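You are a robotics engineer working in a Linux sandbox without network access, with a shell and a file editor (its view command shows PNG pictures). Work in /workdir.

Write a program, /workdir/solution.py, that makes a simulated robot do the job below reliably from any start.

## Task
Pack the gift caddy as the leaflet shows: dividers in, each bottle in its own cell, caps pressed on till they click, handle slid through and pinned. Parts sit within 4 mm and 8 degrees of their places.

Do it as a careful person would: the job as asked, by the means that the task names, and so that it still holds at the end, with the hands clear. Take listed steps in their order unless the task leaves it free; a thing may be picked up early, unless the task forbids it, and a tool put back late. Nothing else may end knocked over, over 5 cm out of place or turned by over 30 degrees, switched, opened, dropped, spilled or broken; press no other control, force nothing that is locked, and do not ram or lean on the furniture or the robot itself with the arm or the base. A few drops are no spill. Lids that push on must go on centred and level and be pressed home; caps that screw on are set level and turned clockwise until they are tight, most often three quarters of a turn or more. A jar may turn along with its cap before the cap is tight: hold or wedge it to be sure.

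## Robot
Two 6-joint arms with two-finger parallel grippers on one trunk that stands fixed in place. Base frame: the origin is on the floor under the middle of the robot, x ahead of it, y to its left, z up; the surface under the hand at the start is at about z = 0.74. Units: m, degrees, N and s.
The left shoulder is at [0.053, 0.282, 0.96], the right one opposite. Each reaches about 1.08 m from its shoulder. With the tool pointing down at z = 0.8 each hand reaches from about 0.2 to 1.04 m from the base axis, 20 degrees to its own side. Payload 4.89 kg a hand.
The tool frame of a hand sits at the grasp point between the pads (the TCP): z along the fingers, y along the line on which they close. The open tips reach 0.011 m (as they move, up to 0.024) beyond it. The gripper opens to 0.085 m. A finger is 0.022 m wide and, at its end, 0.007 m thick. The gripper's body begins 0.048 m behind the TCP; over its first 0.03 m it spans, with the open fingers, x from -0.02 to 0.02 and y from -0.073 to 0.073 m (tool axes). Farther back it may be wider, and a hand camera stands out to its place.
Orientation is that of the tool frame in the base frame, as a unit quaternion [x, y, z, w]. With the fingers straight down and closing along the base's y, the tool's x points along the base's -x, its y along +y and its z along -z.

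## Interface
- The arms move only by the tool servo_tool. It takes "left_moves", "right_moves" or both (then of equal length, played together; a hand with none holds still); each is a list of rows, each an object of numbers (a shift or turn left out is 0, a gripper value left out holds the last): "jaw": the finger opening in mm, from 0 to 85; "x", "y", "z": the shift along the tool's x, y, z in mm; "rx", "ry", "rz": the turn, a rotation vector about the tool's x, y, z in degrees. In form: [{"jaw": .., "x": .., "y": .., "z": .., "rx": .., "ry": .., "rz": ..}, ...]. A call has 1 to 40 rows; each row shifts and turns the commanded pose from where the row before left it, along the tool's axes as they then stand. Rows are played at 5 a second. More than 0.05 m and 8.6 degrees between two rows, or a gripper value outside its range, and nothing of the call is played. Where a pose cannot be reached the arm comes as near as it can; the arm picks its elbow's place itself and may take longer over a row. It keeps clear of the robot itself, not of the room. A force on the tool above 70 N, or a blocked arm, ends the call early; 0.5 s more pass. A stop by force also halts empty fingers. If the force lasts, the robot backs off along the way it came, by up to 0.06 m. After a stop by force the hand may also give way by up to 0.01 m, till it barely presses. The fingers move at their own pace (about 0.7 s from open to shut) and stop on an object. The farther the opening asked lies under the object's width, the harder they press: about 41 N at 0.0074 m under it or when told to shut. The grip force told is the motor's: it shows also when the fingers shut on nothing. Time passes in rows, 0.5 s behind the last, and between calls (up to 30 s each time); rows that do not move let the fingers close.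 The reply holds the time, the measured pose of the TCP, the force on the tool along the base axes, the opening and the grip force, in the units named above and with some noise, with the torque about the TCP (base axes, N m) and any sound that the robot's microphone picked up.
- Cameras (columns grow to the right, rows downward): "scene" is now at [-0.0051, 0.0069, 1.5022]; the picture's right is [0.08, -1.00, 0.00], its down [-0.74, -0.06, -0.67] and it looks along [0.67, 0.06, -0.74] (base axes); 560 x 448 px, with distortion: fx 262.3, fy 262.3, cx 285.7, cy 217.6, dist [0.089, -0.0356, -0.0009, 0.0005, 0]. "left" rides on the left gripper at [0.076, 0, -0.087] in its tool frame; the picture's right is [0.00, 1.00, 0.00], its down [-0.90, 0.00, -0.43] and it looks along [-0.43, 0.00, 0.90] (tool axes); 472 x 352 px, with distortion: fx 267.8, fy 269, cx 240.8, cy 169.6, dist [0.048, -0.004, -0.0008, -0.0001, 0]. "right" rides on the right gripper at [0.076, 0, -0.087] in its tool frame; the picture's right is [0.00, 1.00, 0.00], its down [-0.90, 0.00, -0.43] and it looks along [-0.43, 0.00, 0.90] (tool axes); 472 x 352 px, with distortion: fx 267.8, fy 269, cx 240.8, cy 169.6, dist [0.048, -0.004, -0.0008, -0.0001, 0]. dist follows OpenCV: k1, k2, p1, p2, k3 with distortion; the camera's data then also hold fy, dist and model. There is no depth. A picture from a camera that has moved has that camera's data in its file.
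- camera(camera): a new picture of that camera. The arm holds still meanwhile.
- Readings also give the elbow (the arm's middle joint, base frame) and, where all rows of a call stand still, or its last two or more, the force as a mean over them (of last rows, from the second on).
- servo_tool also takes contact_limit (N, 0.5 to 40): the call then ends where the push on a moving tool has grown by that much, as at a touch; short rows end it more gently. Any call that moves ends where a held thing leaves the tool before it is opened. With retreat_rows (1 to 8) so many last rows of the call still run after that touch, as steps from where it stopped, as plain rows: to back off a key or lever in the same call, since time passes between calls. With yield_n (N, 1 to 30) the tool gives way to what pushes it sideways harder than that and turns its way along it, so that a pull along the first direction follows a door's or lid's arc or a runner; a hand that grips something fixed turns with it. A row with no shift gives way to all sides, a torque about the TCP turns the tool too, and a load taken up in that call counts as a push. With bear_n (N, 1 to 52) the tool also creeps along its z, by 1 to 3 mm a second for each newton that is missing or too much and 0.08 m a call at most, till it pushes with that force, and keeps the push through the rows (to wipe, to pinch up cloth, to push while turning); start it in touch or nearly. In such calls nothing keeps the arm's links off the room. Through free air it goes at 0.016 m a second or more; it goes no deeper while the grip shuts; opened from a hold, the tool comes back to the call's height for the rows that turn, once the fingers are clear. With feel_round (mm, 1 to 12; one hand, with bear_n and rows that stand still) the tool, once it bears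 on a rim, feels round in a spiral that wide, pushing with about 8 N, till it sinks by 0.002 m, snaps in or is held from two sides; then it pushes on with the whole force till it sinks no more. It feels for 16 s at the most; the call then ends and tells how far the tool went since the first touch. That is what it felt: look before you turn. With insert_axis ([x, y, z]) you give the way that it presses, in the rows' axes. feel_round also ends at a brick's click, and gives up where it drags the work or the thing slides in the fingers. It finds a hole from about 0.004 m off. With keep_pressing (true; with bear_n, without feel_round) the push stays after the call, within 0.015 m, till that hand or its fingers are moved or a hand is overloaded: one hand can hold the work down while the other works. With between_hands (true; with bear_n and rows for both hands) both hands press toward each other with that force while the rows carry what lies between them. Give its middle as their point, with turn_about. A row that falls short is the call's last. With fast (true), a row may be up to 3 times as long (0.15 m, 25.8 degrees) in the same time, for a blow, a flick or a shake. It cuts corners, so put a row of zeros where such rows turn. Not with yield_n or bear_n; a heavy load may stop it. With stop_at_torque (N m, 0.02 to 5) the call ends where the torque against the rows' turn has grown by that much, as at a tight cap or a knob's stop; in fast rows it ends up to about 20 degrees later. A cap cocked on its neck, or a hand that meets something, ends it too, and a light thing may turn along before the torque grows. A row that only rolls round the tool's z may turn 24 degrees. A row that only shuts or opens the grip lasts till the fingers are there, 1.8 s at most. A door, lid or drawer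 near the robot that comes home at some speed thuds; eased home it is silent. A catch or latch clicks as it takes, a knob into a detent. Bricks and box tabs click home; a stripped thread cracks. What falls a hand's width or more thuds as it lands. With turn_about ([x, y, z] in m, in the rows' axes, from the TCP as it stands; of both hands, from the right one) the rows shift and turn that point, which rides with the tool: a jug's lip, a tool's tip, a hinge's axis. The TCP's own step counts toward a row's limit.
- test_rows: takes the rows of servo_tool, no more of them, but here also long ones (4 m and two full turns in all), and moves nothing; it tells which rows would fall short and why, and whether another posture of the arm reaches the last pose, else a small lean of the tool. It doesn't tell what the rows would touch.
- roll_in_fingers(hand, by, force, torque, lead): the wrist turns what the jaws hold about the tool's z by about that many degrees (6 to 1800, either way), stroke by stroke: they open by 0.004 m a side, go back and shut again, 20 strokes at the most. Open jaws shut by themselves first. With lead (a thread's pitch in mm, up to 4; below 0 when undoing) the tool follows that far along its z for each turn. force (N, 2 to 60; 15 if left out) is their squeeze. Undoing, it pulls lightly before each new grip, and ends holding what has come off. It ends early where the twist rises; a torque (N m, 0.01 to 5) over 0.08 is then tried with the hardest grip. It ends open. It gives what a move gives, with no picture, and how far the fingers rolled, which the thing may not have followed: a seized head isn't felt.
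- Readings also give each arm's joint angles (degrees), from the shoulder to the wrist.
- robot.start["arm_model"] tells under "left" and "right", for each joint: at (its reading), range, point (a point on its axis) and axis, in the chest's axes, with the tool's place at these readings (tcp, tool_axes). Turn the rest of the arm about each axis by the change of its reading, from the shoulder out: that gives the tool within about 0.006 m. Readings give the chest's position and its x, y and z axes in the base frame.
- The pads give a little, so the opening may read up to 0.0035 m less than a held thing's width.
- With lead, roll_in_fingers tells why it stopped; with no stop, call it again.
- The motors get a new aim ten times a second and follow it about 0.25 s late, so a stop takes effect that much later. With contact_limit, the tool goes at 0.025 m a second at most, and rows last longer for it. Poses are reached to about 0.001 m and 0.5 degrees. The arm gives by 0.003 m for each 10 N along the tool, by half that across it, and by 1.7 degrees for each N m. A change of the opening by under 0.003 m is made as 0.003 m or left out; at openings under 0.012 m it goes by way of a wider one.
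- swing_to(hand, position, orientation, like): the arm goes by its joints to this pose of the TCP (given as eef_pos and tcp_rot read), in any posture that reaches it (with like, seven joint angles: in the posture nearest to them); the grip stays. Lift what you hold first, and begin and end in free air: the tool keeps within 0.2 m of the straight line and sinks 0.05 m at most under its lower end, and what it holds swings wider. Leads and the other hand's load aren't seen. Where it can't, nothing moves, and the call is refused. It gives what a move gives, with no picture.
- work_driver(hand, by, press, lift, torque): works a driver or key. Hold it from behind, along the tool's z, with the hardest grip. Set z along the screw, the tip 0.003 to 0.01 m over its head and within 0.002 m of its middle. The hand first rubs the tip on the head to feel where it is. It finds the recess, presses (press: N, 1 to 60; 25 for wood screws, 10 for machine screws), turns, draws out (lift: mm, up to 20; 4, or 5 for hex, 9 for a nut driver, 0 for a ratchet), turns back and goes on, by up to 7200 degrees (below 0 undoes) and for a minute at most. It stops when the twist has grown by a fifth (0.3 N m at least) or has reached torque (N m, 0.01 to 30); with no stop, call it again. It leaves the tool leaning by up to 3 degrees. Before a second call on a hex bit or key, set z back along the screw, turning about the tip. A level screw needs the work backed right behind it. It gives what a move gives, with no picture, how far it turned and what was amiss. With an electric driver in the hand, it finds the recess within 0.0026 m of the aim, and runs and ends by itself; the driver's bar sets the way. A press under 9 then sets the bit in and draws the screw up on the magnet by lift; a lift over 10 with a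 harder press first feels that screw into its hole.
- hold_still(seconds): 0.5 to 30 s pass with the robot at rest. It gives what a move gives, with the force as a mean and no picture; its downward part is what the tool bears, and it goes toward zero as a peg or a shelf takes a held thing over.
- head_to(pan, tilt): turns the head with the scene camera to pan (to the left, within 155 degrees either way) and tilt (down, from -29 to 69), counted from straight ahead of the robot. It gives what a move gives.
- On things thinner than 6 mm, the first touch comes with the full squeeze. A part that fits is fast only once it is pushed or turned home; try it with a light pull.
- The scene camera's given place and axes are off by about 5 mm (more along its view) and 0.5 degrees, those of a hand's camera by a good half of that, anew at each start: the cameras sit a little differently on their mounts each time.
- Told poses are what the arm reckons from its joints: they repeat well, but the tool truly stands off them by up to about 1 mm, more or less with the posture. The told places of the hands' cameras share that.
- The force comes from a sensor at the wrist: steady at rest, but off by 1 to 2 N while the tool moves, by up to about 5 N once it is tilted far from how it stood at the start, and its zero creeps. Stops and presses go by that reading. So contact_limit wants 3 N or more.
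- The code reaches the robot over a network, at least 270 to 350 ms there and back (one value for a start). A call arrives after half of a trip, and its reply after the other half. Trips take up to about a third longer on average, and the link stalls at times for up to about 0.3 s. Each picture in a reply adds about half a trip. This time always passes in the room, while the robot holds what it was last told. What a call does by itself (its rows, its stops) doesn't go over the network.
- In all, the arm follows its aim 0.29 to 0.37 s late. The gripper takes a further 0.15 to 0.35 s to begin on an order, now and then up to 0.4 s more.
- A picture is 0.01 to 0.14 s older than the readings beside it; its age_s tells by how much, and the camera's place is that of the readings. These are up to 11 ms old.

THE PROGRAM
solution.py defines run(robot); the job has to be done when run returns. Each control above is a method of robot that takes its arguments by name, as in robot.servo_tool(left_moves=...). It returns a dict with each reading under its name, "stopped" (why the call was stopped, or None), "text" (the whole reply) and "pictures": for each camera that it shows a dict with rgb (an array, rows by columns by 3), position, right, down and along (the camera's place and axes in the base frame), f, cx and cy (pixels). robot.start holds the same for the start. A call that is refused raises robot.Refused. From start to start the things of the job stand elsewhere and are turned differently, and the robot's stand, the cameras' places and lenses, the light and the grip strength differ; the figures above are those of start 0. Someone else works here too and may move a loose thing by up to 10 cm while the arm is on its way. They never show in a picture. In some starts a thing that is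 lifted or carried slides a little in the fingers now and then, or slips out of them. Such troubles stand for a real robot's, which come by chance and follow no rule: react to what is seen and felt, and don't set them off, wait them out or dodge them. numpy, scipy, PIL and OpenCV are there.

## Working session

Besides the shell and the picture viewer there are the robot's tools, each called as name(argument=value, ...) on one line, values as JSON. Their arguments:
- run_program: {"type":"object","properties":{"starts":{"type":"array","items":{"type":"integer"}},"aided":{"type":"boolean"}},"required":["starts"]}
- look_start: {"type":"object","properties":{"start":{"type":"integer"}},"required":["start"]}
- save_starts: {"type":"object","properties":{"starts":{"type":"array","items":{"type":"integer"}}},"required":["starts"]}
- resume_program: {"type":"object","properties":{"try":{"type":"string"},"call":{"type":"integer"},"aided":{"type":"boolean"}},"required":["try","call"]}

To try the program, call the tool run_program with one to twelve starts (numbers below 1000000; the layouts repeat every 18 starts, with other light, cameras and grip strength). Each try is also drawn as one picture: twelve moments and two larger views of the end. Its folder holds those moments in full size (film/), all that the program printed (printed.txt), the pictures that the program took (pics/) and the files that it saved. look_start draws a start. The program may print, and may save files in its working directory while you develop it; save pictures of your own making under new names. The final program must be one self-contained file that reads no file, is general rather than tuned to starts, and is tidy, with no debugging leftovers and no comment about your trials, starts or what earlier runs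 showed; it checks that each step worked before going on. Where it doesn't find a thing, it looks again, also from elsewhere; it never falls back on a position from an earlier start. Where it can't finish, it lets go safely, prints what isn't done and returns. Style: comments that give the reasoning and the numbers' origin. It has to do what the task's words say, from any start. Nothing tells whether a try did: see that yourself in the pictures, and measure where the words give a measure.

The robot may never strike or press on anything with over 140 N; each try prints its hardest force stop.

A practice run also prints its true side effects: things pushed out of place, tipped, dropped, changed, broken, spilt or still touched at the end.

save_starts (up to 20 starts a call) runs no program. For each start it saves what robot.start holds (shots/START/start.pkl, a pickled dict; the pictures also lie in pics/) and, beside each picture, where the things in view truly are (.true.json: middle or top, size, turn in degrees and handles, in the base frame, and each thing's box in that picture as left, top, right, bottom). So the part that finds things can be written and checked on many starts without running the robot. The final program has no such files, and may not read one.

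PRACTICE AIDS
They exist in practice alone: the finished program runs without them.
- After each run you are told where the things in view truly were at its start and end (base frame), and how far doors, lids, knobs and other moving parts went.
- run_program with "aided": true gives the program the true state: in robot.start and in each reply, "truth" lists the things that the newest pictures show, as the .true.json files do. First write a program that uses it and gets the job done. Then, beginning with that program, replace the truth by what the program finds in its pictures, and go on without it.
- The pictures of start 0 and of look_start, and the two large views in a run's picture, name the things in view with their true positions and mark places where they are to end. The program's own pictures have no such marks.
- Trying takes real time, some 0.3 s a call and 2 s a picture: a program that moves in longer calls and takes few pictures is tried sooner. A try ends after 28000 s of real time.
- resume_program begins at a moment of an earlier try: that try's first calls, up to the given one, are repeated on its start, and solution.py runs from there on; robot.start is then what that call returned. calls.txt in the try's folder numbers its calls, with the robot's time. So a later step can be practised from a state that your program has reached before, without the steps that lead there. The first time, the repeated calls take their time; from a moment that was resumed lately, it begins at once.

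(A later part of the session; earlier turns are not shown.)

run_program(starts=[103,104,105,106,107,108,110,111,113,115,116,117])

```text
start 103: the program ran to its end; ended at 1018 s after 452 calls; force stops 0; side effects: none; picture: runs/033_start103/film.png
truly, at the start (base frame, m): gift caddy middle [0.798, 0.22, 0.825], turned -49.0 degrees; long divider middle [0.624, 0.467, 0.771], turned -91.0 degrees; short divider middle [0.589, 0.468, 0.771], turned -91.0 degrees; short divider middle [0.554, 0.468, 0.771], turned -91.0 degrees; purple soy miniature middle [0.584, -0.181, 0.802], turned 168.0 degrees; red chilli oil miniature middle [0.879, 0.066, 0.802], turned 33.0 degrees; yellow sesame oil miniature middle [0.802, 0.045, 0.802], turned 80.0 degrees; blue vinegar miniature middle [0.719, -0.237, 0.802], turned 115.0 degrees; green pepper oil miniature middle [0.635, 0.001, 0.802], turned -63.0 degrees; white rice wine miniature middle [0.642, 0.082, 0.802], turned -77.0 degrees; caddy handle middle [0.768, 0.393, 0.748], turned 158.0 degrees; handle pin middle [0.591, 0.248, 0.749], turned 121.0 degrees; gift cap middle [0.731, 0.045, 0.75], turned -91.0 degrees; gift cap middle [0.893, -0.227, 0.75], turned -24.0 degrees; gift cap middle [0.62, -0.092, 0.75], turned 152.0 degrees; gift cap middle [0.793, -0.074, 0.75], turned 169.0 degrees
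truly, at the end (base frame, m): gift caddy middle [0.592, 0.121, 0.825], turned -97.0 degrees; purple soy miniature middle [0.577, 0.17, 0.81], turned 55.0 degrees; red chilli oil miniature middle [0.571, 0.124, 0.81], turned -110.0 degrees; yellow sesame oil miniature middle [0.563, 0.079, 0.81], turned -2.0 degrees; blue vinegar miniature middle [0.622, 0.164, 0.81], turned -147.0 degrees; green pepper oil miniature middle [0.617, 0.119, 0.81], turned -131.0 degrees; white rice wine miniature middle [0.608, 0.073, 0.81], turned -161.0 degrees; caddy handle middle [0.592, 0.123, 0.891], turned -97.0 degrees; handle pin middle [0.582, 0.038, 0.903], turned -178.0 degrees; gift cap middle [0.563, 0.079, 0.865], turned 172.0 degrees; gift cap middle [0.608, 0.073, 0.865], turned 58.0 degrees; gift cap middle [0.622, 0.164, 0.865], turned -109.0 degrees; gift cap middle [0.571, 0.124, 0.865], turned -63.0 degrees; gift cap middle [0.577, 0.17, 0.865], turned -146.0 degrees; gift cap middle [0.617, 0.119, 0.865], turned -76.0 degrees; divider holder middle [0.589, 0.468, 0.75], turned -91.0 degrees
Setback: the caddy is not where it was.
Setback: the fingers missed the pin.
The caddy is packed.

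start 104: the program ran to its end; ended at 849 s after 373 calls; force stops 0; side effects: none; picture: runs/033_start104/film.png
truly, at the start (base frame, m): gift caddy middle [0.621, 0.186, 0.825], turned 176.0 degrees; long divider middle [0.628, 0.394, 0.771], turned -93.0 degrees; short divider middle [0.593, 0.395, 0.771], turned -93.0 degrees; short divider middle [0.558, 0.397, 0.771], turned -93.0 degrees; purple soy miniature middle [0.762, 0.088, 0.802], turned 159.0 degrees; red chilli oil miniature middle [0.781, -0.256, 0.802], turned 61.0 degrees; yellow sesame oil miniature middle [0.603, -0.043, 0.802], turned 145.0 degrees; blue vinegar miniature middle [0.837, 0.004, 0.802], turned -8.0 degrees; green pepper oil miniature middle [0.529, 0.025, 0.802], turned 21.0 degrees; white rice wine miniature middle [0.739, -0.332, 0.802], turned 39.0 degrees; caddy handle middle [0.765, 0.488, 0.748], turned 77.0 degrees; handle pin middle [0.757, 0.181, 0.749], turned 137.0 degrees; gift cap middle [0.7, 0.085, 0.75], turned 33.0 degrees; gift cap middle [0.822, -0.052, 0.75], turned -116.0 degrees; gift cap middle [0.642, -0.146, 0.75], turned 84.0 degrees; gift cap middle [0.685, -0.242, 0.75], turned -33.0 degrees
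truly, at the end (base frame, m): gift caddy middle [0.613, 0.149, 0.825], turned -119.0 degrees; purple soy miniature middle [0.616, 0.201, 0.81], turned -156.0 degrees; red chilli oil miniature middle [0.594, 0.159, 0.81], turned 76.0 degrees; yellow sesame oil miniature middle [0.57, 0.121, 0.81], turned 41.0 degrees; blue vinegar miniature middle [0.655, 0.178, 0.81], turned -112.0 degrees; green pepper oil miniature middle [0.634, 0.139, 0.81], turned 67.0 degrees; white rice wine miniature middle [0.611, 0.097, 0.81], turned 85.0 degrees; caddy handle middle [0.614, 0.151, 0.891], turned -119.0 degrees; handle pin middle [0.572, 0.076, 0.903], turned 151.0 degrees; gift cap middle [0.594, 0.159, 0.865], turned 49.0 degrees; gift cap middle [0.634, 0.139, 0.865], turned -101.0 degrees; gift cap middle [0.57, 0.121, 0.865], turned 173.0 degrees; gift cap middle [0.616, 0.201, 0.865], turned -2.0 degrees; gift cap middle [0.611, 0.097, 0.865], turned -132.0 degrees; gift cap middle [0.655, 0.178, 0.865], turned -13.0 degrees; divider holder middle [0.593, 0.395, 0.75], turned -93.0 degrees
The caddy is packed.

start 105: the program ran to its end; ended at 870 s after 370 calls; force stops 0; side effects: none; picture: runs/033_start105/film.png
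truly, at the start (base frame, m): gift caddy middle [0.659, 0.079, 0.825], turned -95.0 degrees; long divider middle [0.554, 0.325, 0.771], turned -106.0 degrees; short divider middle [0.52, 0.334, 0.771], turned -106.0 degrees; short divider middle [0.487, 0.344, 0.771], turned -106.0 degrees; purple soy miniature middle [0.554, 0.07, 0.802], turned 23.0 degrees; red chilli oil miniature middle [0.622, -0.152, 0.802], turned -169.0 degrees; yellow sesame oil miniature middle [0.508, -0.318, 0.802], turned 153.0 degrees; blue vinegar miniature middle [0.588, -0.085, 0.802], turned 16.0 degrees; green pepper oil miniature middle [0.797, 0.092, 0.802], turned 52.0 degrees; white rice wine miniature middle [0.845, -0.317, 0.802], turned -4.0 degrees; caddy handle middle [0.721, 0.229, 0.748], turned -1.0 degrees; handle pin middle [0.655, 0.325, 0.749], turned -93.0 degrees; gift cap middle [0.468, 0.127, 0.75], turned 128.0 degrees; gift cap middle [0.749, -0.183, 0.75], turned 37.0 degrees; gift cap middle [0.634, -0.323, 0.75], turned 169.0 degrees; gift cap middle [0.467, -0.233, 0.75], turned 70.0 degrees
truly, at the end (base frame, m): gift caddy middle [0.67, 0.09, 0.825], turned -44.0 degrees; long divider middle [0.67, 0.091, 0.773], turned 136.0 degrees; short divider middle [0.653, 0.107, 0.773], turned -134.0 degrees; short divider middle [0.686, 0.074, 0.773], turned 46.0 degrees; purple soy miniature middle [0.622, 0.106, 0.81], turned 144.0 degrees; red chilli oil miniature middle [0.653, 0.076, 0.81], turned -78.0 degrees; yellow sesame oil miniature middle [0.687, 0.041, 0.81], turned 124.0 degrees; blue vinegar miniature middle [0.654, 0.14, 0.81], turned -14.0 degrees; green pepper oil miniature middle [0.686, 0.108, 0.81], turned 173.0 degrees; white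 rice wine miniature middle [0.718, 0.075, 0.81], turned 116.0 degrees; caddy handle middle [0.669, 0.092, 0.891], turned -44.0 degrees; handle pin middle [0.73, 0.033, 0.903], turned -134.0 degrees; gift cap middle [0.687, 0.041, 0.865], turned 113.0 degrees; gift cap middle [0.653, 0.076, 0.865], turned -37.0 degrees; gift cap middle [0.686, 0.108, 0.865], turned -102.0 degrees; gift cap middle [0.654, 0.14, 0.865], turned 41.0 degrees
The caddy is packed.

start 106: the program ran to its end; ended at 876 s after 370 calls; force stops 0; side effects: none; picture: runs/033_start106/film.png
truly, at the start (base frame, m): gift caddy middle [0.812, 0.118, 0.825], turned -136.0 degrees; long divider middle [0.734, 0.406, 0.771], turned -93.0 degrees; short divider middle [0.699, 0.407, 0.771], turned -93.0 degrees; short divider middle [0.664, 0.409, 0.771], turned -93.0 degrees; purple soy miniature middle [0.718, -0.128, 0.802], turned -148.0 degrees; red chilli oil miniature middle [0.795, -0.303, 0.802], turned -50.0 degrees; yellow sesame oil miniature middle [0.83, -0.071, 0.802], turned 153.0 degrees; blue vinegar miniature middle [0.689, -0.267, 0.802], turned -165.0 degrees; green pepper oil miniature middle [0.852, -0.159, 0.802], turned -54.0 degrees; white rice wine miniature middle [0.641, -0.137, 0.802], turned -17.0 degrees; caddy handle middle [0.881, 0.461, 0.748], turned 133.0 degrees; handle pin middle [0.722, 0.257, 0.749], turned 59.0 degrees; gift cap middle [0.963, -0.108, 0.75], turned 71.0 degrees; gift cap middle [0.874, -0.351, 0.75], turned -47.0 degrees; gift cap middle [0.738, -0.025, 0.75], turned 174.0 degrees; gift cap middle [0.62, -0.214, 0.75], turned -40.0 degrees
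truly, at the end (base frame, m): gift caddy middle [0.655, 0.106, 0.825], turned -91.0 degrees; short divider middle [0.654, 0.083, 0.773], turned 179.0 degrees; purple soy miniature middle [0.634, 0.152, 0.81], turned 105.0 degrees; red chilli oil miniature middle [0.633, 0.107, 0.81], turned -97.0 degrees; yellow sesame oil miniature middle [0.631, 0.06, 0.81], turned 74.0 degrees; blue vinegar miniature middle [0.681, 0.152, 0.81], turned 118.0 degrees; green pepper oil miniature middle [0.679, 0.105, 0.81], turned -145.0 degrees; white rice wine miniature middle [0.678, 0.061, 0.81], turned 56.0 degrees; caddy handle middle [0.655, 0.108, 0.891], turned -91.0 degrees; handle pin middle [0.654, 0.023, 0.903], turned 179.0 degrees; gift cap middle [0.681, 0.152, 0.865], turned 129.0 degrees; gift cap middle [0.634, 0.152, 0.865], turned 173.0 degrees; gift cap middle [0.678, 0.061, 0.865], turned 173.0 degrees; gift cap middle [0.631, 0.06, 0.865], turned -131.0 degrees; gift cap middle [0.679, 0.105, 0.865], turned -153.0 degrees; gift cap middle [0.633, 0.107, 0.865], turned 172.0 degrees
The caddy is packed.

start 107: the program ran to its end; ended at 912 s after 393 calls; force stops 0; side effects: none; picture: runs/033_start107/film.png
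truly, at the start (base frame, m): gift caddy middle [0.607, 0.22, 0.825], turned -60.0 degrees; long divider middle [0.685, 0.46, 0.771], turned -90.0 degrees; short divider middle [0.65, 0.46, 0.771], turned -90.0 degrees; short divider middle [0.615, 0.46, 0.771], turned -90.0 degrees; purple soy miniature middle [0.819, 0.116, 0.802], turned -80.0 degrees; red chilli oil miniature middle [0.83, -0.194, 0.802], turned 129.0 degrees; yellow sesame oil miniature middle [0.735, 0.034, 0.802], turned -121.0 degrees; blue vinegar miniature middle [0.818, -0.305, 0.802], turned -153.0 degrees; green pepper oil miniature middle [0.669, 0.005, 0.802], turned -178.0 degrees; white rice wine miniature middle [0.846, -0.075, 0.802], turned 133.0 degrees; caddy handle middle [0.919, 0.285, 0.748], turned -127.0 degrees; handle pin middle [0.565, 0.443, 0.749], turned 161.0 degrees; gift cap middle [0.836, 0.062, 0.75], turned -10.0 degrees; gift cap middle [0.596, -0.027, 0.75], turned -151.0 degrees; gift cap middle [0.623, -0.239, 0.75], turned -28.0 degrees; gift cap middle [0.649, 0.067, 0.75], turned -33.0 degrees
truly, at the end (base frame, m): gift caddy middle [0.607, 0.221, 0.825], turned -60.0 degrees; short divider middle [0.595, 0.241, 0.773], turned 30.0 degrees; short divider middle [0.619, 0.201, 0.773], turned 30.0 degrees; purple soy miniature middle [0.565, 0.25, 0.81], turned 26.0 degrees; red chilli oil miniature middle [0.586, 0.21, 0.81], turned -156.0 degrees; yellow sesame oil miniature middle [0.61, 0.171, 0.81], turned 15.0 degrees; blue vinegar miniature middle [0.604, 0.272, 0.81], turned 178.0 degrees; green pepper oil miniature middle [0.628, 0.233, 0.81], turned 92.0 degrees; white rice wine miniature middle [0.651, 0.194, 0.81], turned 119.0 degrees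; caddy handle middle [0.607, 0.223, 0.891], turned -60.0 degrees; handle pin middle [0.65, 0.15, 0.903], turned -135.0 degrees; gift cap middle [0.628, 0.233, 0.865], turned -70.0 degrees; gift cap middle [0.565, 0.25, 0.865], turned 120.0 degrees; gift cap middle [0.61, 0.171, 0.865], turned 123.0 degrees; gift cap middle [0.651, 0.194, 0.865], turned -77.0 degrees; gift cap middle [0.604, 0.272, 0.865], turned 16.0 degrees
The caddy is packed.

start 108: the program ran to its end; ended at 960 s after 410 calls; force stops 0; side effects: none; picture: runs/033_start108/film.png
truly, at the start (base frame, m): gift caddy middle [0.805, 0.104, 0.825], turned 179.0 degrees; long divider middle [0.625, 0.432, 0.771], turned -91.0 degrees; short divider middle [0.59, 0.433, 0.771], turned -91.0 degrees; short divider middle [0.555, 0.434, 0.771], turned -91.0 degrees; purple soy miniature middle [0.541, -0.069, 0.802], turned 170.0 degrees; red chilli oil miniature middle [0.618, -0.166, 0.802], turned -137.0 degrees; yellow sesame oil miniature middle [0.731, 0.011, 0.802], turned 165.0 degrees; blue vinegar miniature middle [0.627, -0.237, 0.802], turned -30.0 degrees; green pepper oil miniature middle [0.804, 0.227, 0.802], turned -35.0 degrees; white rice wine miniature middle [0.821, -0.098, 0.802], turned -57.0 degrees; caddy handle middle [0.76, 0.487, 0.748], turned 148.0 degrees; handle pin middle [0.776, 0.348, 0.749], turned -5.0 degrees; gift cap middle [0.729, -0.102, 0.75], turned 22.0 degrees; gift cap middle [0.623, 0.161, 0.75], turned -115.0 degrees; gift cap middle [0.6, 0.071, 0.75], turned -154.0 degrees; gift cap middle [0.651, -0.002, 0.75], turned -7.0 degrees
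truly, at the end (base frame, m): gift caddy middle [0.535, 0.195, 0.825], turned -89.0 degrees; purple soy miniature middle [0.511, 0.24, 0.81], turned 66.0 degrees; red chilli oil miniature middle [0.513, 0.195, 0.81], turned -1.0 degrees; yellow sesame oil miniature middle [0.513, 0.148, 0.81], turned 91.0 degrees; blue vinegar miniature middle [0.559, 0.241, 0.81], turned -105.0 degrees; green pepper oil miniature middle [0.558, 0.193, 0.81], turned -125.0 degrees; white rice wine miniature middle [0.56, 0.149, 0.81], turned 19.0 degrees; caddy handle middle [0.536, 0.196, 0.891], turned -89.0 degrees; handle pin middle [0.537, 0.111, 0.903], turned -179.0 degrees; gift cap middle [0.511, 0.24, 0.865], turned -65.0 degrees; gift cap middle [0.513, 0.195, 0.865], turned -175.0 degrees; gift cap middle [0.558, 0.193, 0.865], turned 72.0 degrees; gift cap middle [0.56, 0.149, 0.865], turned 22.0 degrees; gift cap middle [0.559, 0.241, 0.865], turned 38.0 degrees; gift cap middle [0.513, 0.148, 0.865], turned 165.0 degrees; divider holder middle [0.59, 0.433, 0.75], turned -92.0 degrees
Setback: the cap is not where it was.
The caddy is packed.

start 110: the program ran to its end; ended at 877 s after 393 calls; force stops 0; side effects: none; picture: runs/033_start110/film.png
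truly, at the start (base frame, m): gift caddy middle [0.536, 0.078, 0.825], turned 1.0 degrees; long divider middle [0.545, 0.299, 0.771], turned -101.0 degrees; short divider middle [0.511, 0.306, 0.771], turned -101.0 degrees; short divider middle [0.476, 0.312, 0.771], turned -101.0 degrees; purple soy miniature middle [0.485, -0.034, 0.802], turned -113.0 degrees; red chilli oil miniature middle [0.681, -0.103, 0.802], turned 46.0 degrees; yellow sesame oil miniature middle [0.806, 0.099, 0.802], turned -80.0 degrees; blue vinegar miniature middle [0.672, -0.343, 0.802], turned -136.0 degrees; green pepper oil miniature middle [0.774, -0.235, 0.802], turned -79.0 degrees; white rice wine miniature middle [0.594, -0.029, 0.802], turned -63.0 degrees; caddy handle middle [0.676, 0.263, 0.748], turned 55.0 degrees; handle pin middle [0.67, 0.073, 0.749], turned 50.0 degrees; gift cap middle [0.709, -0.039, 0.75], turned -117.0 degrees; gift cap middle [0.513, -0.127, 0.75], turned 13.0 degrees; gift cap middle [0.605, -0.186, 0.75], turned -85.0 degrees; gift cap middle [0.715, -0.28, 0.75], turned -167.0 degrees
truly, at the end (base frame, m): gift caddy middle [0.546, 0.09, 0.825], turned -76.0 degrees; short divider middle [0.552, 0.067, 0.773], turned -166.0 degrees; short divider middle [0.541, 0.112, 0.773], turned -166.0 degrees; purple soy miniature middle [0.513, 0.13, 0.81], turned -24.0 degrees; red chilli oil miniature middle [0.524, 0.084, 0.81], turned -165.0 degrees; yellow sesame oil miniature middle [0.536, 0.04, 0.81], turned 39.0 degrees; blue vinegar miniature middle [0.559, 0.139, 0.81], turned 157.0 degrees; green pepper oil miniature middle [0.569, 0.095, 0.81], turned -155.0 degrees; white rice wine miniature middle [0.58, 0.051, 0.81], turned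 73.0 degrees; caddy handle middle [0.546, 0.092, 0.891], turned -76.0 degrees; handle pin middle [0.566, 0.01, 0.903], turned -154.0 degrees; gift cap middle [0.569, 0.095, 0.865], turned -148.0 degrees; gift cap middle [0.513, 0.13, 0.865], turned -63.0 degrees; gift cap middle [0.524, 0.084, 0.865], turned 168.0 degrees; gift cap middle [0.536, 0.04, 0.865], turned -36.0 degrees; gift cap middle [0.58, 0.051, 0.865], turned -150.0 degrees
The caddy is packed.

start 111: the program ran to its end; ended at 1280 s after 592 calls; force stops 0; side effects: none; picture: runs/033_start111/film.png
truly, at the start (base frame, m): gift caddy middle [0.747, 0.221, 0.825], turned -101.0 degrees; long divider middle [0.644, 0.481, 0.771], turned -78.0 degrees; short divider middle [0.61, 0.473, 0.771], turned -78.0 degrees; short divider middle [0.575, 0.466, 0.771], turned -78.0 degrees; purple soy miniature middle [0.617, 0.18, 0.802], turned 108.0 degrees; red chilli oil miniature middle [0.716, -0.115, 0.802], turned -83.0 degrees; yellow sesame oil miniature middle [0.914, -0.117, 0.802], turned -38.0 degrees; blue vinegar miniature middle [0.644, 0.05, 0.802], turned -172.0 degrees; green pepper oil miniature middle [0.598, -0.129, 0.802], turned 124.0 degrees; white rice wine miniature middle [0.542, 0.065, 0.802], turned -82.0 degrees; caddy handle middle [0.748, 0.516, 0.748], turned -103.0 degrees; handle pin middle [0.621, 0.29, 0.749], turned -94.0 degrees; gift cap middle [0.672, -0.187, 0.75], turned 140.0 degrees; gift cap middle [0.721, -0.199, 0.75], turned 61.0 degrees; gift cap middle [0.667, -0.242, 0.75], turned -19.0 degrees; gift cap middle [0.78, -0.02, 0.75], turned -129.0 degrees
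truly, at the end (base frame, m): gift caddy middle [0.613, -0.077, 0.825], turned -105.0 degrees; long divider middle [0.613, -0.076, 0.773], turned -105.0 degrees; short divider middle [0.619, -0.054, 0.773], turned 165.0 degrees; short divider middle [0.607, -0.099, 0.773], turned 165.0 degrees; purple soy miniature middle [0.603, -0.025, 0.81], turned 168.0 degrees; red chilli oil miniature middle [0.591, -0.07, 0.81], turned -53.0 degrees; yellow sesame oil miniature middle [0.58, -0.114, 0.81], turned 172.0 degrees; blue vinegar miniature middle [0.648, -0.037, 0.81], turned -143.0 degrees; green pepper oil miniature middle [0.636, -0.081, 0.81], turned -101.0 degrees; white rice wine miniature middle [0.625, -0.127, 0.81], turned 158.0 degrees; caddy handle middle [0.614, -0.075, 0.891], turned -105.0 degrees; handle pin middle [0.593, -0.157, 0.903], turned 177.0 degrees; gift cap middle [0.591, -0.07, 0.865], turned -174.0 degrees; gift cap middle [0.603, -0.025, 0.865], turned 136.0 degrees; gift cap middle [0.636, -0.081, 0.865], turned -49.0 degrees; gift cap middle [0.625, -0.127, 0.865], turned 97.0 degrees
Setback: the caddy slipped out of the fingers.
Setback: the short divider has shifted in the fingers.
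Setback: the short divider slipped out of the fingers.
Setback: the short divider slipped out of the fingers.
Setback: the pin slipped out of the fingers.
The caddy is packed.

start 113: the program ran to its end; ended at 988 s after 439 calls; force stops 0; side effects: none; picture: runs/033_start113/film.png
truly, at the start (base frame, m): gift caddy middle [0.55, 0.187, 0.825], turned -160.0 degrees; long divider middle [0.568, 0.438, 0.771], turned -106.0 degrees; short divider middle [0.534, 0.448, 0.771], turned -106.0 degrees; short divider middle [0.501, 0.457, 0.771], turned -106.0 degrees; purple soy miniature middle [0.741, -0.128, 0.802], turned -129.0 degrees; red chilli oil miniature middle [0.508, -0.097, 0.802], turned -71.0 degrees; yellow sesame oil miniature middle [0.816, 0.197, 0.802], turned 105.0 degrees; blue vinegar miniature middle [0.563, -0.287, 0.802], turned -156.0 degrees; green pepper oil miniature middle [0.751, 0.027, 0.802], turned -149.0 degrees; white rice wine miniature middle [0.734, 0.208, 0.802], turned 180.0 degrees; caddy handle middle [0.726, 0.418, 0.748], turned -60.0 degrees; handle pin middle [0.446, 0.499, 0.749], turned -22.0 degrees; gift cap middle [0.478, 0.302, 0.75], turned 100.0 degrees; gift cap middle [0.589, 0.065, 0.75], turned 147.0 degrees; gift cap middle [0.499, -0.024, 0.75], turned -59.0 degrees; gift cap middle [0.75, -0.206, 0.75], turned -89.0 degrees
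truly, at the end (base frame, m): gift caddy middle [0.567, 0.179, 0.825], turned -151.0 degrees; purple soy miniature middle [0.597, 0.221, 0.81], turned 66.0 degrees; red chilli oil miniature middle [0.556, 0.198, 0.81], turned -87.0 degrees; yellow sesame oil miniature middle [0.516, 0.177, 0.81], turned 149.0 degrees; blue vinegar miniature middle [0.617, 0.182, 0.81], turned -111.0 degrees; white rice wine miniature middle [0.539, 0.137, 0.81], turned -165.0 degrees; caddy handle middle [0.568, 0.179, 0.891], turned -150.0 degrees; handle pin middle [0.494, 0.137, 0.903], turned -72.0 degrees; gift cap middle [0.539, 0.137, 0.865], turned 144.0 degrees; gift cap middle [0.617, 0.182, 0.865], turned 86.0 degrees; gift cap middle [0.58, 0.158, 0.865], turned 107.0 degrees; gift cap middle [0.516, 0.177, 0.865], turned 150.0 degrees; gift cap middle [0.597, 0.221, 0.865], turned 163.0 degrees; gift cap middle [0.556, 0.198, 0.865], turned -114.0 degrees; divider holder middle [0.534, 0.448, 0.75], turned -106.0 degrees
Setback: the purple bottle is not in its place.
Setback: the pin is not where it was.
The caddy is packed.

start 115: the program ran to its end; ended at 921 s after 375 calls; force stops 0; side effects: none; picture: runs/033_start115/film.png
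truly, at the start (base frame, m): gift caddy middle [0.881, -0.169, 0.825], turned -11.0 degrees; long divider middle [0.657, 0.335, 0.771], turned -109.0 degrees; short divider middle [0.624, 0.347, 0.771], turned -109.0 degrees; short divider middle [0.591, 0.358, 0.771], turned -109.0 degrees; purple soy miniature middle [0.896, 0.053, 0.802], turned 22.0 degrees; red chilli oil miniature middle [0.825, -0.328, 0.802], turned 110.0 degrees; yellow sesame oil miniature middle [0.605, 0.106, 0.802], turned 171.0 degrees; blue vinegar miniature middle [0.555, -0.16, 0.802], turned 119.0 degrees; green pepper oil miniature middle [0.89, -0.058, 0.802], turned -150.0 degrees; white rice wine miniature middle [0.732, -0.225, 0.802], turned -63.0 degrees; caddy handle middle [0.788, 0.438, 0.748], turned -108.0 degrees; handle pin middle [0.903, 0.452, 0.749], turned 1.0 degrees; gift cap middle [0.603, 0.004, 0.75], turned 158.0 degrees; gift cap middle [0.763, 0.021, 0.75], turned 88.0 degrees; gift cap middle [0.62, 0.177, 0.75], turned -178.0 degrees; gift cap middle [0.716, 0.037, 0.75], turned 129.0 degrees
truly, at the end (base frame, m): gift caddy middle [0.699, -0.061, 0.825], turned -15.0 degrees; short divider middle [0.721, -0.068, 0.773], turned -105.0 degrees; short divider middle [0.677, -0.055, 0.773], turned -105.0 degrees; purple soy miniature middle [0.648, -0.071, 0.81], turned 141.0 degrees; red chilli oil miniature middle [0.693, -0.084, 0.81], turned 139.0 degrees; yellow sesame oil miniature middle [0.738, -0.096, 0.81], turned 170.0 degrees; white rice wine miniature middle [0.748, -0.051, 0.81], turned 87.0 degrees; caddy handle middle [0.697, -0.06, 0.891], turned -15.0 degrees; handle pin middle [0.779, -0.083, 0.903], turned 45.0 degrees; gift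 cap middle [0.748, -0.051, 0.865], turned 174.0 degrees; gift cap middle [0.693, -0.084, 0.865], turned 10.0 degrees; gift cap middle [0.648, -0.071, 0.865], turned 137.0 degrees; gift cap middle [0.738, -0.096, 0.865], turned -114.0 degrees; gift cap middle [0.705, -0.039, 0.865], turned -158.0 degrees; divider holder middle [0.624, 0.347, 0.75], turned -109.0 degrees
The caddy is packed.

start 116: the program ran to its end; ended at 998 s after 433 calls; force stops 0; side effects: none; picture: runs/033_start116/film.png
truly, at the start (base frame, m): gift caddy middle [0.606, 0.238, 0.825], turned -99.0 degrees; long divider middle [0.595, 0.45, 0.771], turned -113.0 degrees; short divider middle [0.563, 0.464, 0.771], turned -113.0 degrees; short divider middle [0.53, 0.477, 0.771], turned -113.0 degrees; purple soy miniature middle [0.712, -0.046, 0.802], turned -3.0 degrees; red chilli oil miniature middle [0.697, -0.175, 0.802], turned -115.0 degrees; yellow sesame oil miniature middle [0.787, -0.28, 0.802], turned 118.0 degrees; blue vinegar miniature middle [0.612, -0.013, 0.802], turned 43.0 degrees; green pepper oil miniature middle [0.802, 0.061, 0.802], turned 138.0 degrees; white rice wine miniature middle [0.787, 0.198, 0.802], turned -14.0 degrees; caddy handle middle [0.766, 0.425, 0.748], turned 117.0 degrees; handle pin middle [0.477, 0.169, 0.749], turned -66.0 degrees; gift cap middle [0.555, -0.251, 0.75], turned -118.0 degrees; gift cap middle [0.545, 0.079, 0.75], turned -77.0 degrees; gift cap middle [0.46, 0.061, 0.75], turned 138.0 degrees; gift cap middle [0.761, -0.181, 0.75], turned 39.0 degrees
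truly, at the end (base frame, m): gift caddy middle [0.624, 0.151, 0.825], turned -30.0 degrees; purple soy miniature middle [0.573, 0.154, 0.81], turned 131.0 degrees; red chilli oil miniature middle [0.612, 0.131, 0.81], turned 75.0 degrees; yellow sesame oil miniature middle [0.652, 0.108, 0.81], turned 104.0 degrees; green pepper oil miniature middle [0.636, 0.171, 0.81], turned -57.0 degrees; white rice wine miniature middle [0.675, 0.149, 0.81], turned 122.0 degrees; caddy handle middle [0.623, 0.152, 0.891], turned -31.0 degrees; handle pin middle [0.696, 0.109, 0.903], turned -64.0 degrees; gift cap middle [0.612, 0.131, 0.865], turned -90.0 degrees; gift cap middle [0.573, 0.154, 0.865], turned 13.0 degrees; gift cap middle [0.652, 0.108, 0.865], turned -43.0 degrees; gift cap middle [0.675, 0.149, 0.865], turned -170.0 degrees; divider holder middle [0.563, 0.464, 0.75], turned -113.0 degrees
Setback: the caddy is not where it was.
The caddy is packed.

start 117: the program ran to its end; ended at 1143 s after 530 calls; force stops 0; side effects: none; picture: runs/033_start117/film.png
truly, at the start (base frame, m): gift caddy middle [0.807, 0.12, 0.825], turned 76.0 degrees; long divider middle [0.593, 0.459, 0.771], turned -98.0 degrees; short divider middle [0.558, 0.464, 0.771], turned -98.0 degrees; short divider middle [0.523, 0.469, 0.771], turned -98.0 degrees; purple soy miniature middle [0.724, 0.298, 0.802], turned -3.0 degrees; red chilli oil miniature middle [0.768, -0.118, 0.802], turned 170.0 degrees; yellow sesame oil miniature middle [0.539, 0.022, 0.802], turned -159.0 degrees; blue vinegar miniature middle [0.948, -0.058, 0.802], turned 66.0 degrees; green pepper oil miniature middle [0.61, 0.184, 0.802], turned 75.0 degrees; white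 rice wine miniature middle [0.655, -0.205, 0.802], turned -136.0 degrees; caddy handle middle [0.786, 0.432, 0.748], turned 85.0 degrees; handle pin middle [0.681, 0.4, 0.749], turned 108.0 degrees; gift cap middle [0.573, -0.179, 0.75], turned 112.0 degrees; gift cap middle [0.692, -0.069, 0.75], turned -24.0 degrees; gift cap middle [0.596, 0.3, 0.75], turned 57.0 degrees; gift cap middle [0.543, 0.279, 0.75], turned -81.0 degrees
truly, at the end (base frame, m): gift caddy middle [0.716, 0.03, 0.825], turned -15.0 degrees; purple soy miniature middle [0.666, 0.018, 0.81], turned -119.0 degrees; red chilli oil miniature middle [0.71, 0.008, 0.81], turned -161.0 degrees; yellow sesame oil miniature middle [0.754, -0.003, 0.81], turned -159.0 degrees; white rice wine miniature middle [0.766, 0.041, 0.81], turned 14.0 degrees; caddy handle middle [0.713, 0.031, 0.891], turned -15.0 degrees; handle pin middle [0.796, 0.009, 0.903], turned 29.0 degrees; gift cap middle [0.721, 0.054, 0.865], turned 57.0 degrees; gift cap middle [0.754, -0.003, 0.865], turned -84.0 degrees; gift cap middle [0.71, 0.008, 0.865], turned -94.0 degrees; gift cap middle [0.666, 0.018, 0.865], turned -97.0 degrees; gift cap middle [0.766, 0.041, 0.865], turned 109.0 degrees; divider holder middle [0.559, 0.464, 0.75], turned -99.0 degrees
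Setback: the purple bottle slipped out of the fingers.
Setback: the purple bottle slipped out of the fingers.
Setback: the fingers missed the handle.
Setback: the handle slipped out of the fingers.
The caddy is packed.
```

```bash
cd /workdir && ls && python3 dev/rep.py 033 2>&1 | tail -80
```

```text
cases
dev
pics
runs
shots
solution.py
src
src_011
src_015
src_018
src_019
src_022
src_027
src_032
src_033
start0
summary.py
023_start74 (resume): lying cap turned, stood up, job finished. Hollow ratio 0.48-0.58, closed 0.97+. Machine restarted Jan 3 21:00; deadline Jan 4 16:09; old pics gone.
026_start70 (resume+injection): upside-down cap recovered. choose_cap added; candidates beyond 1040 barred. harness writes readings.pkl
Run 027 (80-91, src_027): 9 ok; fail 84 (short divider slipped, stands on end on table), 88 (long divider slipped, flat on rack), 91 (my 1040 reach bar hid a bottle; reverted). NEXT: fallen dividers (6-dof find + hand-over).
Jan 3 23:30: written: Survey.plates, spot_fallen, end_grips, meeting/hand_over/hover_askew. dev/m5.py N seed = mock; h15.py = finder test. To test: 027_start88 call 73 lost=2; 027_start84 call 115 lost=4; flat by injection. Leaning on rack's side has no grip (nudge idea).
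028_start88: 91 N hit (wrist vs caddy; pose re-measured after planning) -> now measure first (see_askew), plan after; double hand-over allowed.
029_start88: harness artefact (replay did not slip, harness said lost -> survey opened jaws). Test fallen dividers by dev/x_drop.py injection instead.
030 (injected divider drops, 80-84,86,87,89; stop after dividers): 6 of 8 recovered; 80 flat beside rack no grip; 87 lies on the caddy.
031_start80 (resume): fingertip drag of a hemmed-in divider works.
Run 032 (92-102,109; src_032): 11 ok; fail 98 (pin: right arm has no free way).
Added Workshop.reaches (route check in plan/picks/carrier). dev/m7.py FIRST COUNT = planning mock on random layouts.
033_start103 settle: +white +caddy | long: hold[-1,0,0,0,3,0] !!caddy is not where it was | c3: ends[4,4] | handle: ends[-36,-7,-6] | pin: !!fingers missed the pin
033_start104 settle: +caddy | c3: seat[[2.2,-0.4,-0.5]] | handle: ends[-39,-39,-2]
033_start105 settle: +caddy | handle: ends[-39,-2]
033_start106 settle: +caddy | long: hold[-1,0,0,0,4,0] | c1: seat[[1.7,0.6,0.4]] | handle: ends[-39,-3,-3]
033_start107 short1: hold[2,0,7,0,-4,0] | b3: ends[5,5] hold[2,0,3,0,-1,0] | b5: seat[[1.7,0.2,-0.5]] | c0: hold[0,0,-2,0,-2,0] | handle: ends[-38,-33,-33,-37,-11,-2] +handle | pin: hold[1,0,2,0,0,0] +pin
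033_start108 settle: +caddy | c1: !!cap is not where it was | c3: ends[3,3] | handle: ends[-39,-29,-20,-20] seat[[-18.3,0.2,-0.6],[-0.5,0.1,-0.6]] PRESS | pin: hold[1,-1,2,0,0,0]
033_start110 settle: +caddy | b3: seat[[1.7,-0.3,1.0]] | c1: seat[[2.0,0.0,-0.4]] | handle: ends[-43,-39,-4,-3] +handle | pin: hold[1,0,2,0,-5,0] +pin
033_start111 settle: +green +red +caddy +caddy !!caddy slipped out of the f | short1: hold[1,0,2,0,-4,0] | short2: hold[0,0,4,0,-5,0] !!short divider has shifted  !!short divider slipped out  !!short divider slipped out  | b3: seat[[2.1,0.2,0.5]] | handle: ends[-38,-1] | pin: hold[-1,0,3,0,0,0] !!pin slipped out of the fin
033_start113 settle: +caddy | long: seat[[-3.0,-0.1,-0.4]] | c3: seat[[1.9,-0.1,-0.1]] !!purple bottle is not in it | handle: ends[-38,-1] | pin: !!pin is not where it was
033_start115 settle: +caddy | long: seat[[2.3,0.2,0.1]] | b1: seat[[-0.5,-0.1,3.0]] | c1: seat[[0.7,-0.3,-1.9]] | handle: ends[-49,-39,-9,-3,-1]
033_start116 settle: +caddy | long: hold[-3,0,1,0,5,0] !!caddy is not where it was | short1: +caddy | c2: ends[3,3] | handle: ends[-39,-14,-12,-8,-3,-3] | pin: +pin
033_start117 settle: +caddy | long: seat[[2.4,-0.0,0.1]] | b3: +purple +purple !!purple bottle slipped out  !!purple bottle slipped out  | c4: seat[[1.7,0.1,-0.5]] | handle: ends[-38,-2] +handle !!fingers missed the handle !!handle slipped out of the  | pin: ends[-10,0]
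```

```bash
cd /workdir && diff -r src src_033 && echo same; cat dev/build.py
```

```text
same
import glob,sys,re
src=''.join(open(f).read() for f in sorted(glob.glob('/workdir/src/*.py')))
if 'final' in sys.argv: src=''.join(l for l in src.splitlines(True) if not l.rstrip().endswith('#dev'))
else: src+=open('/workdir/dev/harness.py').read()+''.join(open(f).read() for f in sys.argv[1:])
open('/workdir/solution.py','w').write(src); compile(src,'solution.py','exec'); print(len(src.splitlines()),'lines')
```

```bash
cd /workdir; ls runs/033_start113; grep -n -i -B12 -A25 "not in its place" runs/033_start113/log.txt | cut -c1-260 | head -120
```

```text
calls.txt
film
film.png
fits
log.pkl
log.txt
pics
printed.txt
readings.pkl
solution.py
state00_call0.pkl
state01_call22.pkl
state02_call34.pkl
state03_call53.pkl
state04_call74.pkl
state05_call95.pkl
state06_call95.pkl
state07_call111.pkl
state08_call126.pkl
state09_call142.pkl
state10_call158.pkl
state11_call173.pkl
state12_call189.pkl
state13_call214.pkl
state14_call237.pkl
state15_call260.pkl
state16_call321.pkl
state17_call344.pkl
state18_call367.pkl
state19_call389.pkl
state20_call437.pkl
579-[260 603s] plan cap 5.0 right
580-[260 603s]   travel right [ 537.4 -208.   827.1] room 40 h 185 False [0. 0.] [0. 0.]
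581-[260 603s]   travel right [ 546.9 -208.   827.6] room 37 h 185 False [0. 0.] [0. 0.]
582-[260 603s] plan cap 5.0 right
583-[260 603s]   travel left [ 450.  490. 1080.] room 20 h 185 False [0. 0.] [0. 0.]
584-[261 612s]   travel right [ 546.9 -208.   827.6] room 37 h 185 False [0. 0.] [0. 0.]
585-[263 615s]     fit278 cap 1.00/96 moved [-0.1 -0.2  0.   0.   0.   0. ] spread [0.1 0.1 0.  0.  0.  0. ]
586-[263 615s]    cap end 1 157.39610290527344 157.30032348632812
587-[266 622s]   grasp [ 0.1  0.2 -0.2 -0.1  0.3 -0.3] w 25.0 [-0.2  0.5  0.7]
588-[267 624s]   travel right [562.2 221.8 946.7] room 29 h 185 False [0. 0.] [0. 0.]
589-[269 630s]     fit279 caddy 0.98/195 moved [ 0.3 -0.4 -0.5 -0.1  0.   0.1] spread [0.4 0.2 1.  0.1 0.2 0.2]
590-[269 630s]     fit280 purple bottle 0.49/79 moved [-0.9 -0.4  0.1  0.  -0.  -0. ] spread [0.2 0.2 0.5 0.  0.  0. ]
591:[269 630s] TROUBLE the purple bottle is not in its place
592-[272 630s]   travel left [ 450.  490. 1080.] room 40 h 0 False [0. 0.] [0. 0.]
593-[272 630s]   travel right [ 450. -490. 1080.] room 30 h 185 False [0. 0.] [0. 0.]
594-[272 630s]   travel right [845.2 246.8 787.8] room 18 h 230 True [0. 0.] [0. 0.]
595-[272 630s] set aside cap [850. 255.] -120 right
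596-[272 630s]   travel right [845.2 246.8 787.8] room 18 h 230 True [0. 0.] [0. 0.]
597-[274 641s]     fit281 cap 0.94/68 moved [ 0.1  0.3 -0.  -0.   0.  -0. ] spread [0.2 0.1 0.2 0.1 0.1 0.1]
598-[274 641s]     fit282 cap 0.95/95 moved [-1.1  0.3  1.4 -0.   3.8 -0. ] spread [1.2 0.1 1.4 0.3 0.6 0.3]
599-[274 641s]     hold vs grip [-0.2  0.3  0.2  0.   0.   0. ]
600-[275 646s]    stop right stopped in row 14 (right hand): the force on the tool changed by as much as [0.8 1.  0.7]
601-[275 646s]   down [-0.4  1.2  0.3  0.2 -0.1 -0.2] [0.8 1.  0.7]
602-[277 650s]   travel right [ 450. -490. 1080.] room 22 h 185 False [0. 0.] [0. 0.]
603-[300 682s]     fit283 caddy 0.91/1977 moved [-0.2  0.5  0.  -0.  -0.   0.1] spread [0.  0.1 0.  0.  0.  0. ]
604-[300 682s]     fit284 rack 0.90/575 moved [-0.7 -0.1  0.   0.   0.  -0. ] spread [0.1 0.1 0.  0.  0.  0.1]
605-[300 682s]     fit285 cap 0.93/684 moved [-0.8  0.7  0.   0.   0.   0. ] spread [0.1 0.1 0.  0.  0.  0. ]
606-[300 682s]     fit286 cap 0.87/697 moved [ 0.1 -0.2  0.   0.   0.   0. ] spread [0.1 0.1 0.  0.  0.  0. ]
607-[300 682s]     fit287 cap 0.82/591 moved [ 0.  -0.1  0.   0.   0.   0. ] spread [0.1 0.1 0.  0.  0.  0. ]
608-[300 682s]     fit288 handle 0.94/1371 moved [-0.  0.  0.  0.  0. -0.] spread [0.1 0.1 0.  0.  0.  0.1]
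609-[300 682s]     fit289 pin 0.76/512 moved [0.4 0.6 0.  0.  0.  1.9] spread [0.1 0.1 0.  0.  0.  0.4]
610-[300 682s] survey: missing []
611-[300 682s]   travel left [851.  255.3 827.1] room 15 h 185 False [0. 0.] [0. 0.]
612-[300 682s]   travel left [842.8 260.  827.6] room 27 h 185 False [0. 0.] [0. 0.]
613-[300 682s] plan cap 5.0 left
614-[300 682s]   travel left [851.  255.3 827.1] room 15 h 185 False [0. 0.] [0. 0.]
615-[300 682s]   travel left [842.8 260.  827.6] room 27 h 185 False [0. 0.] [0. 0.]
616-[300 682s] plan cap 5.0 left
```

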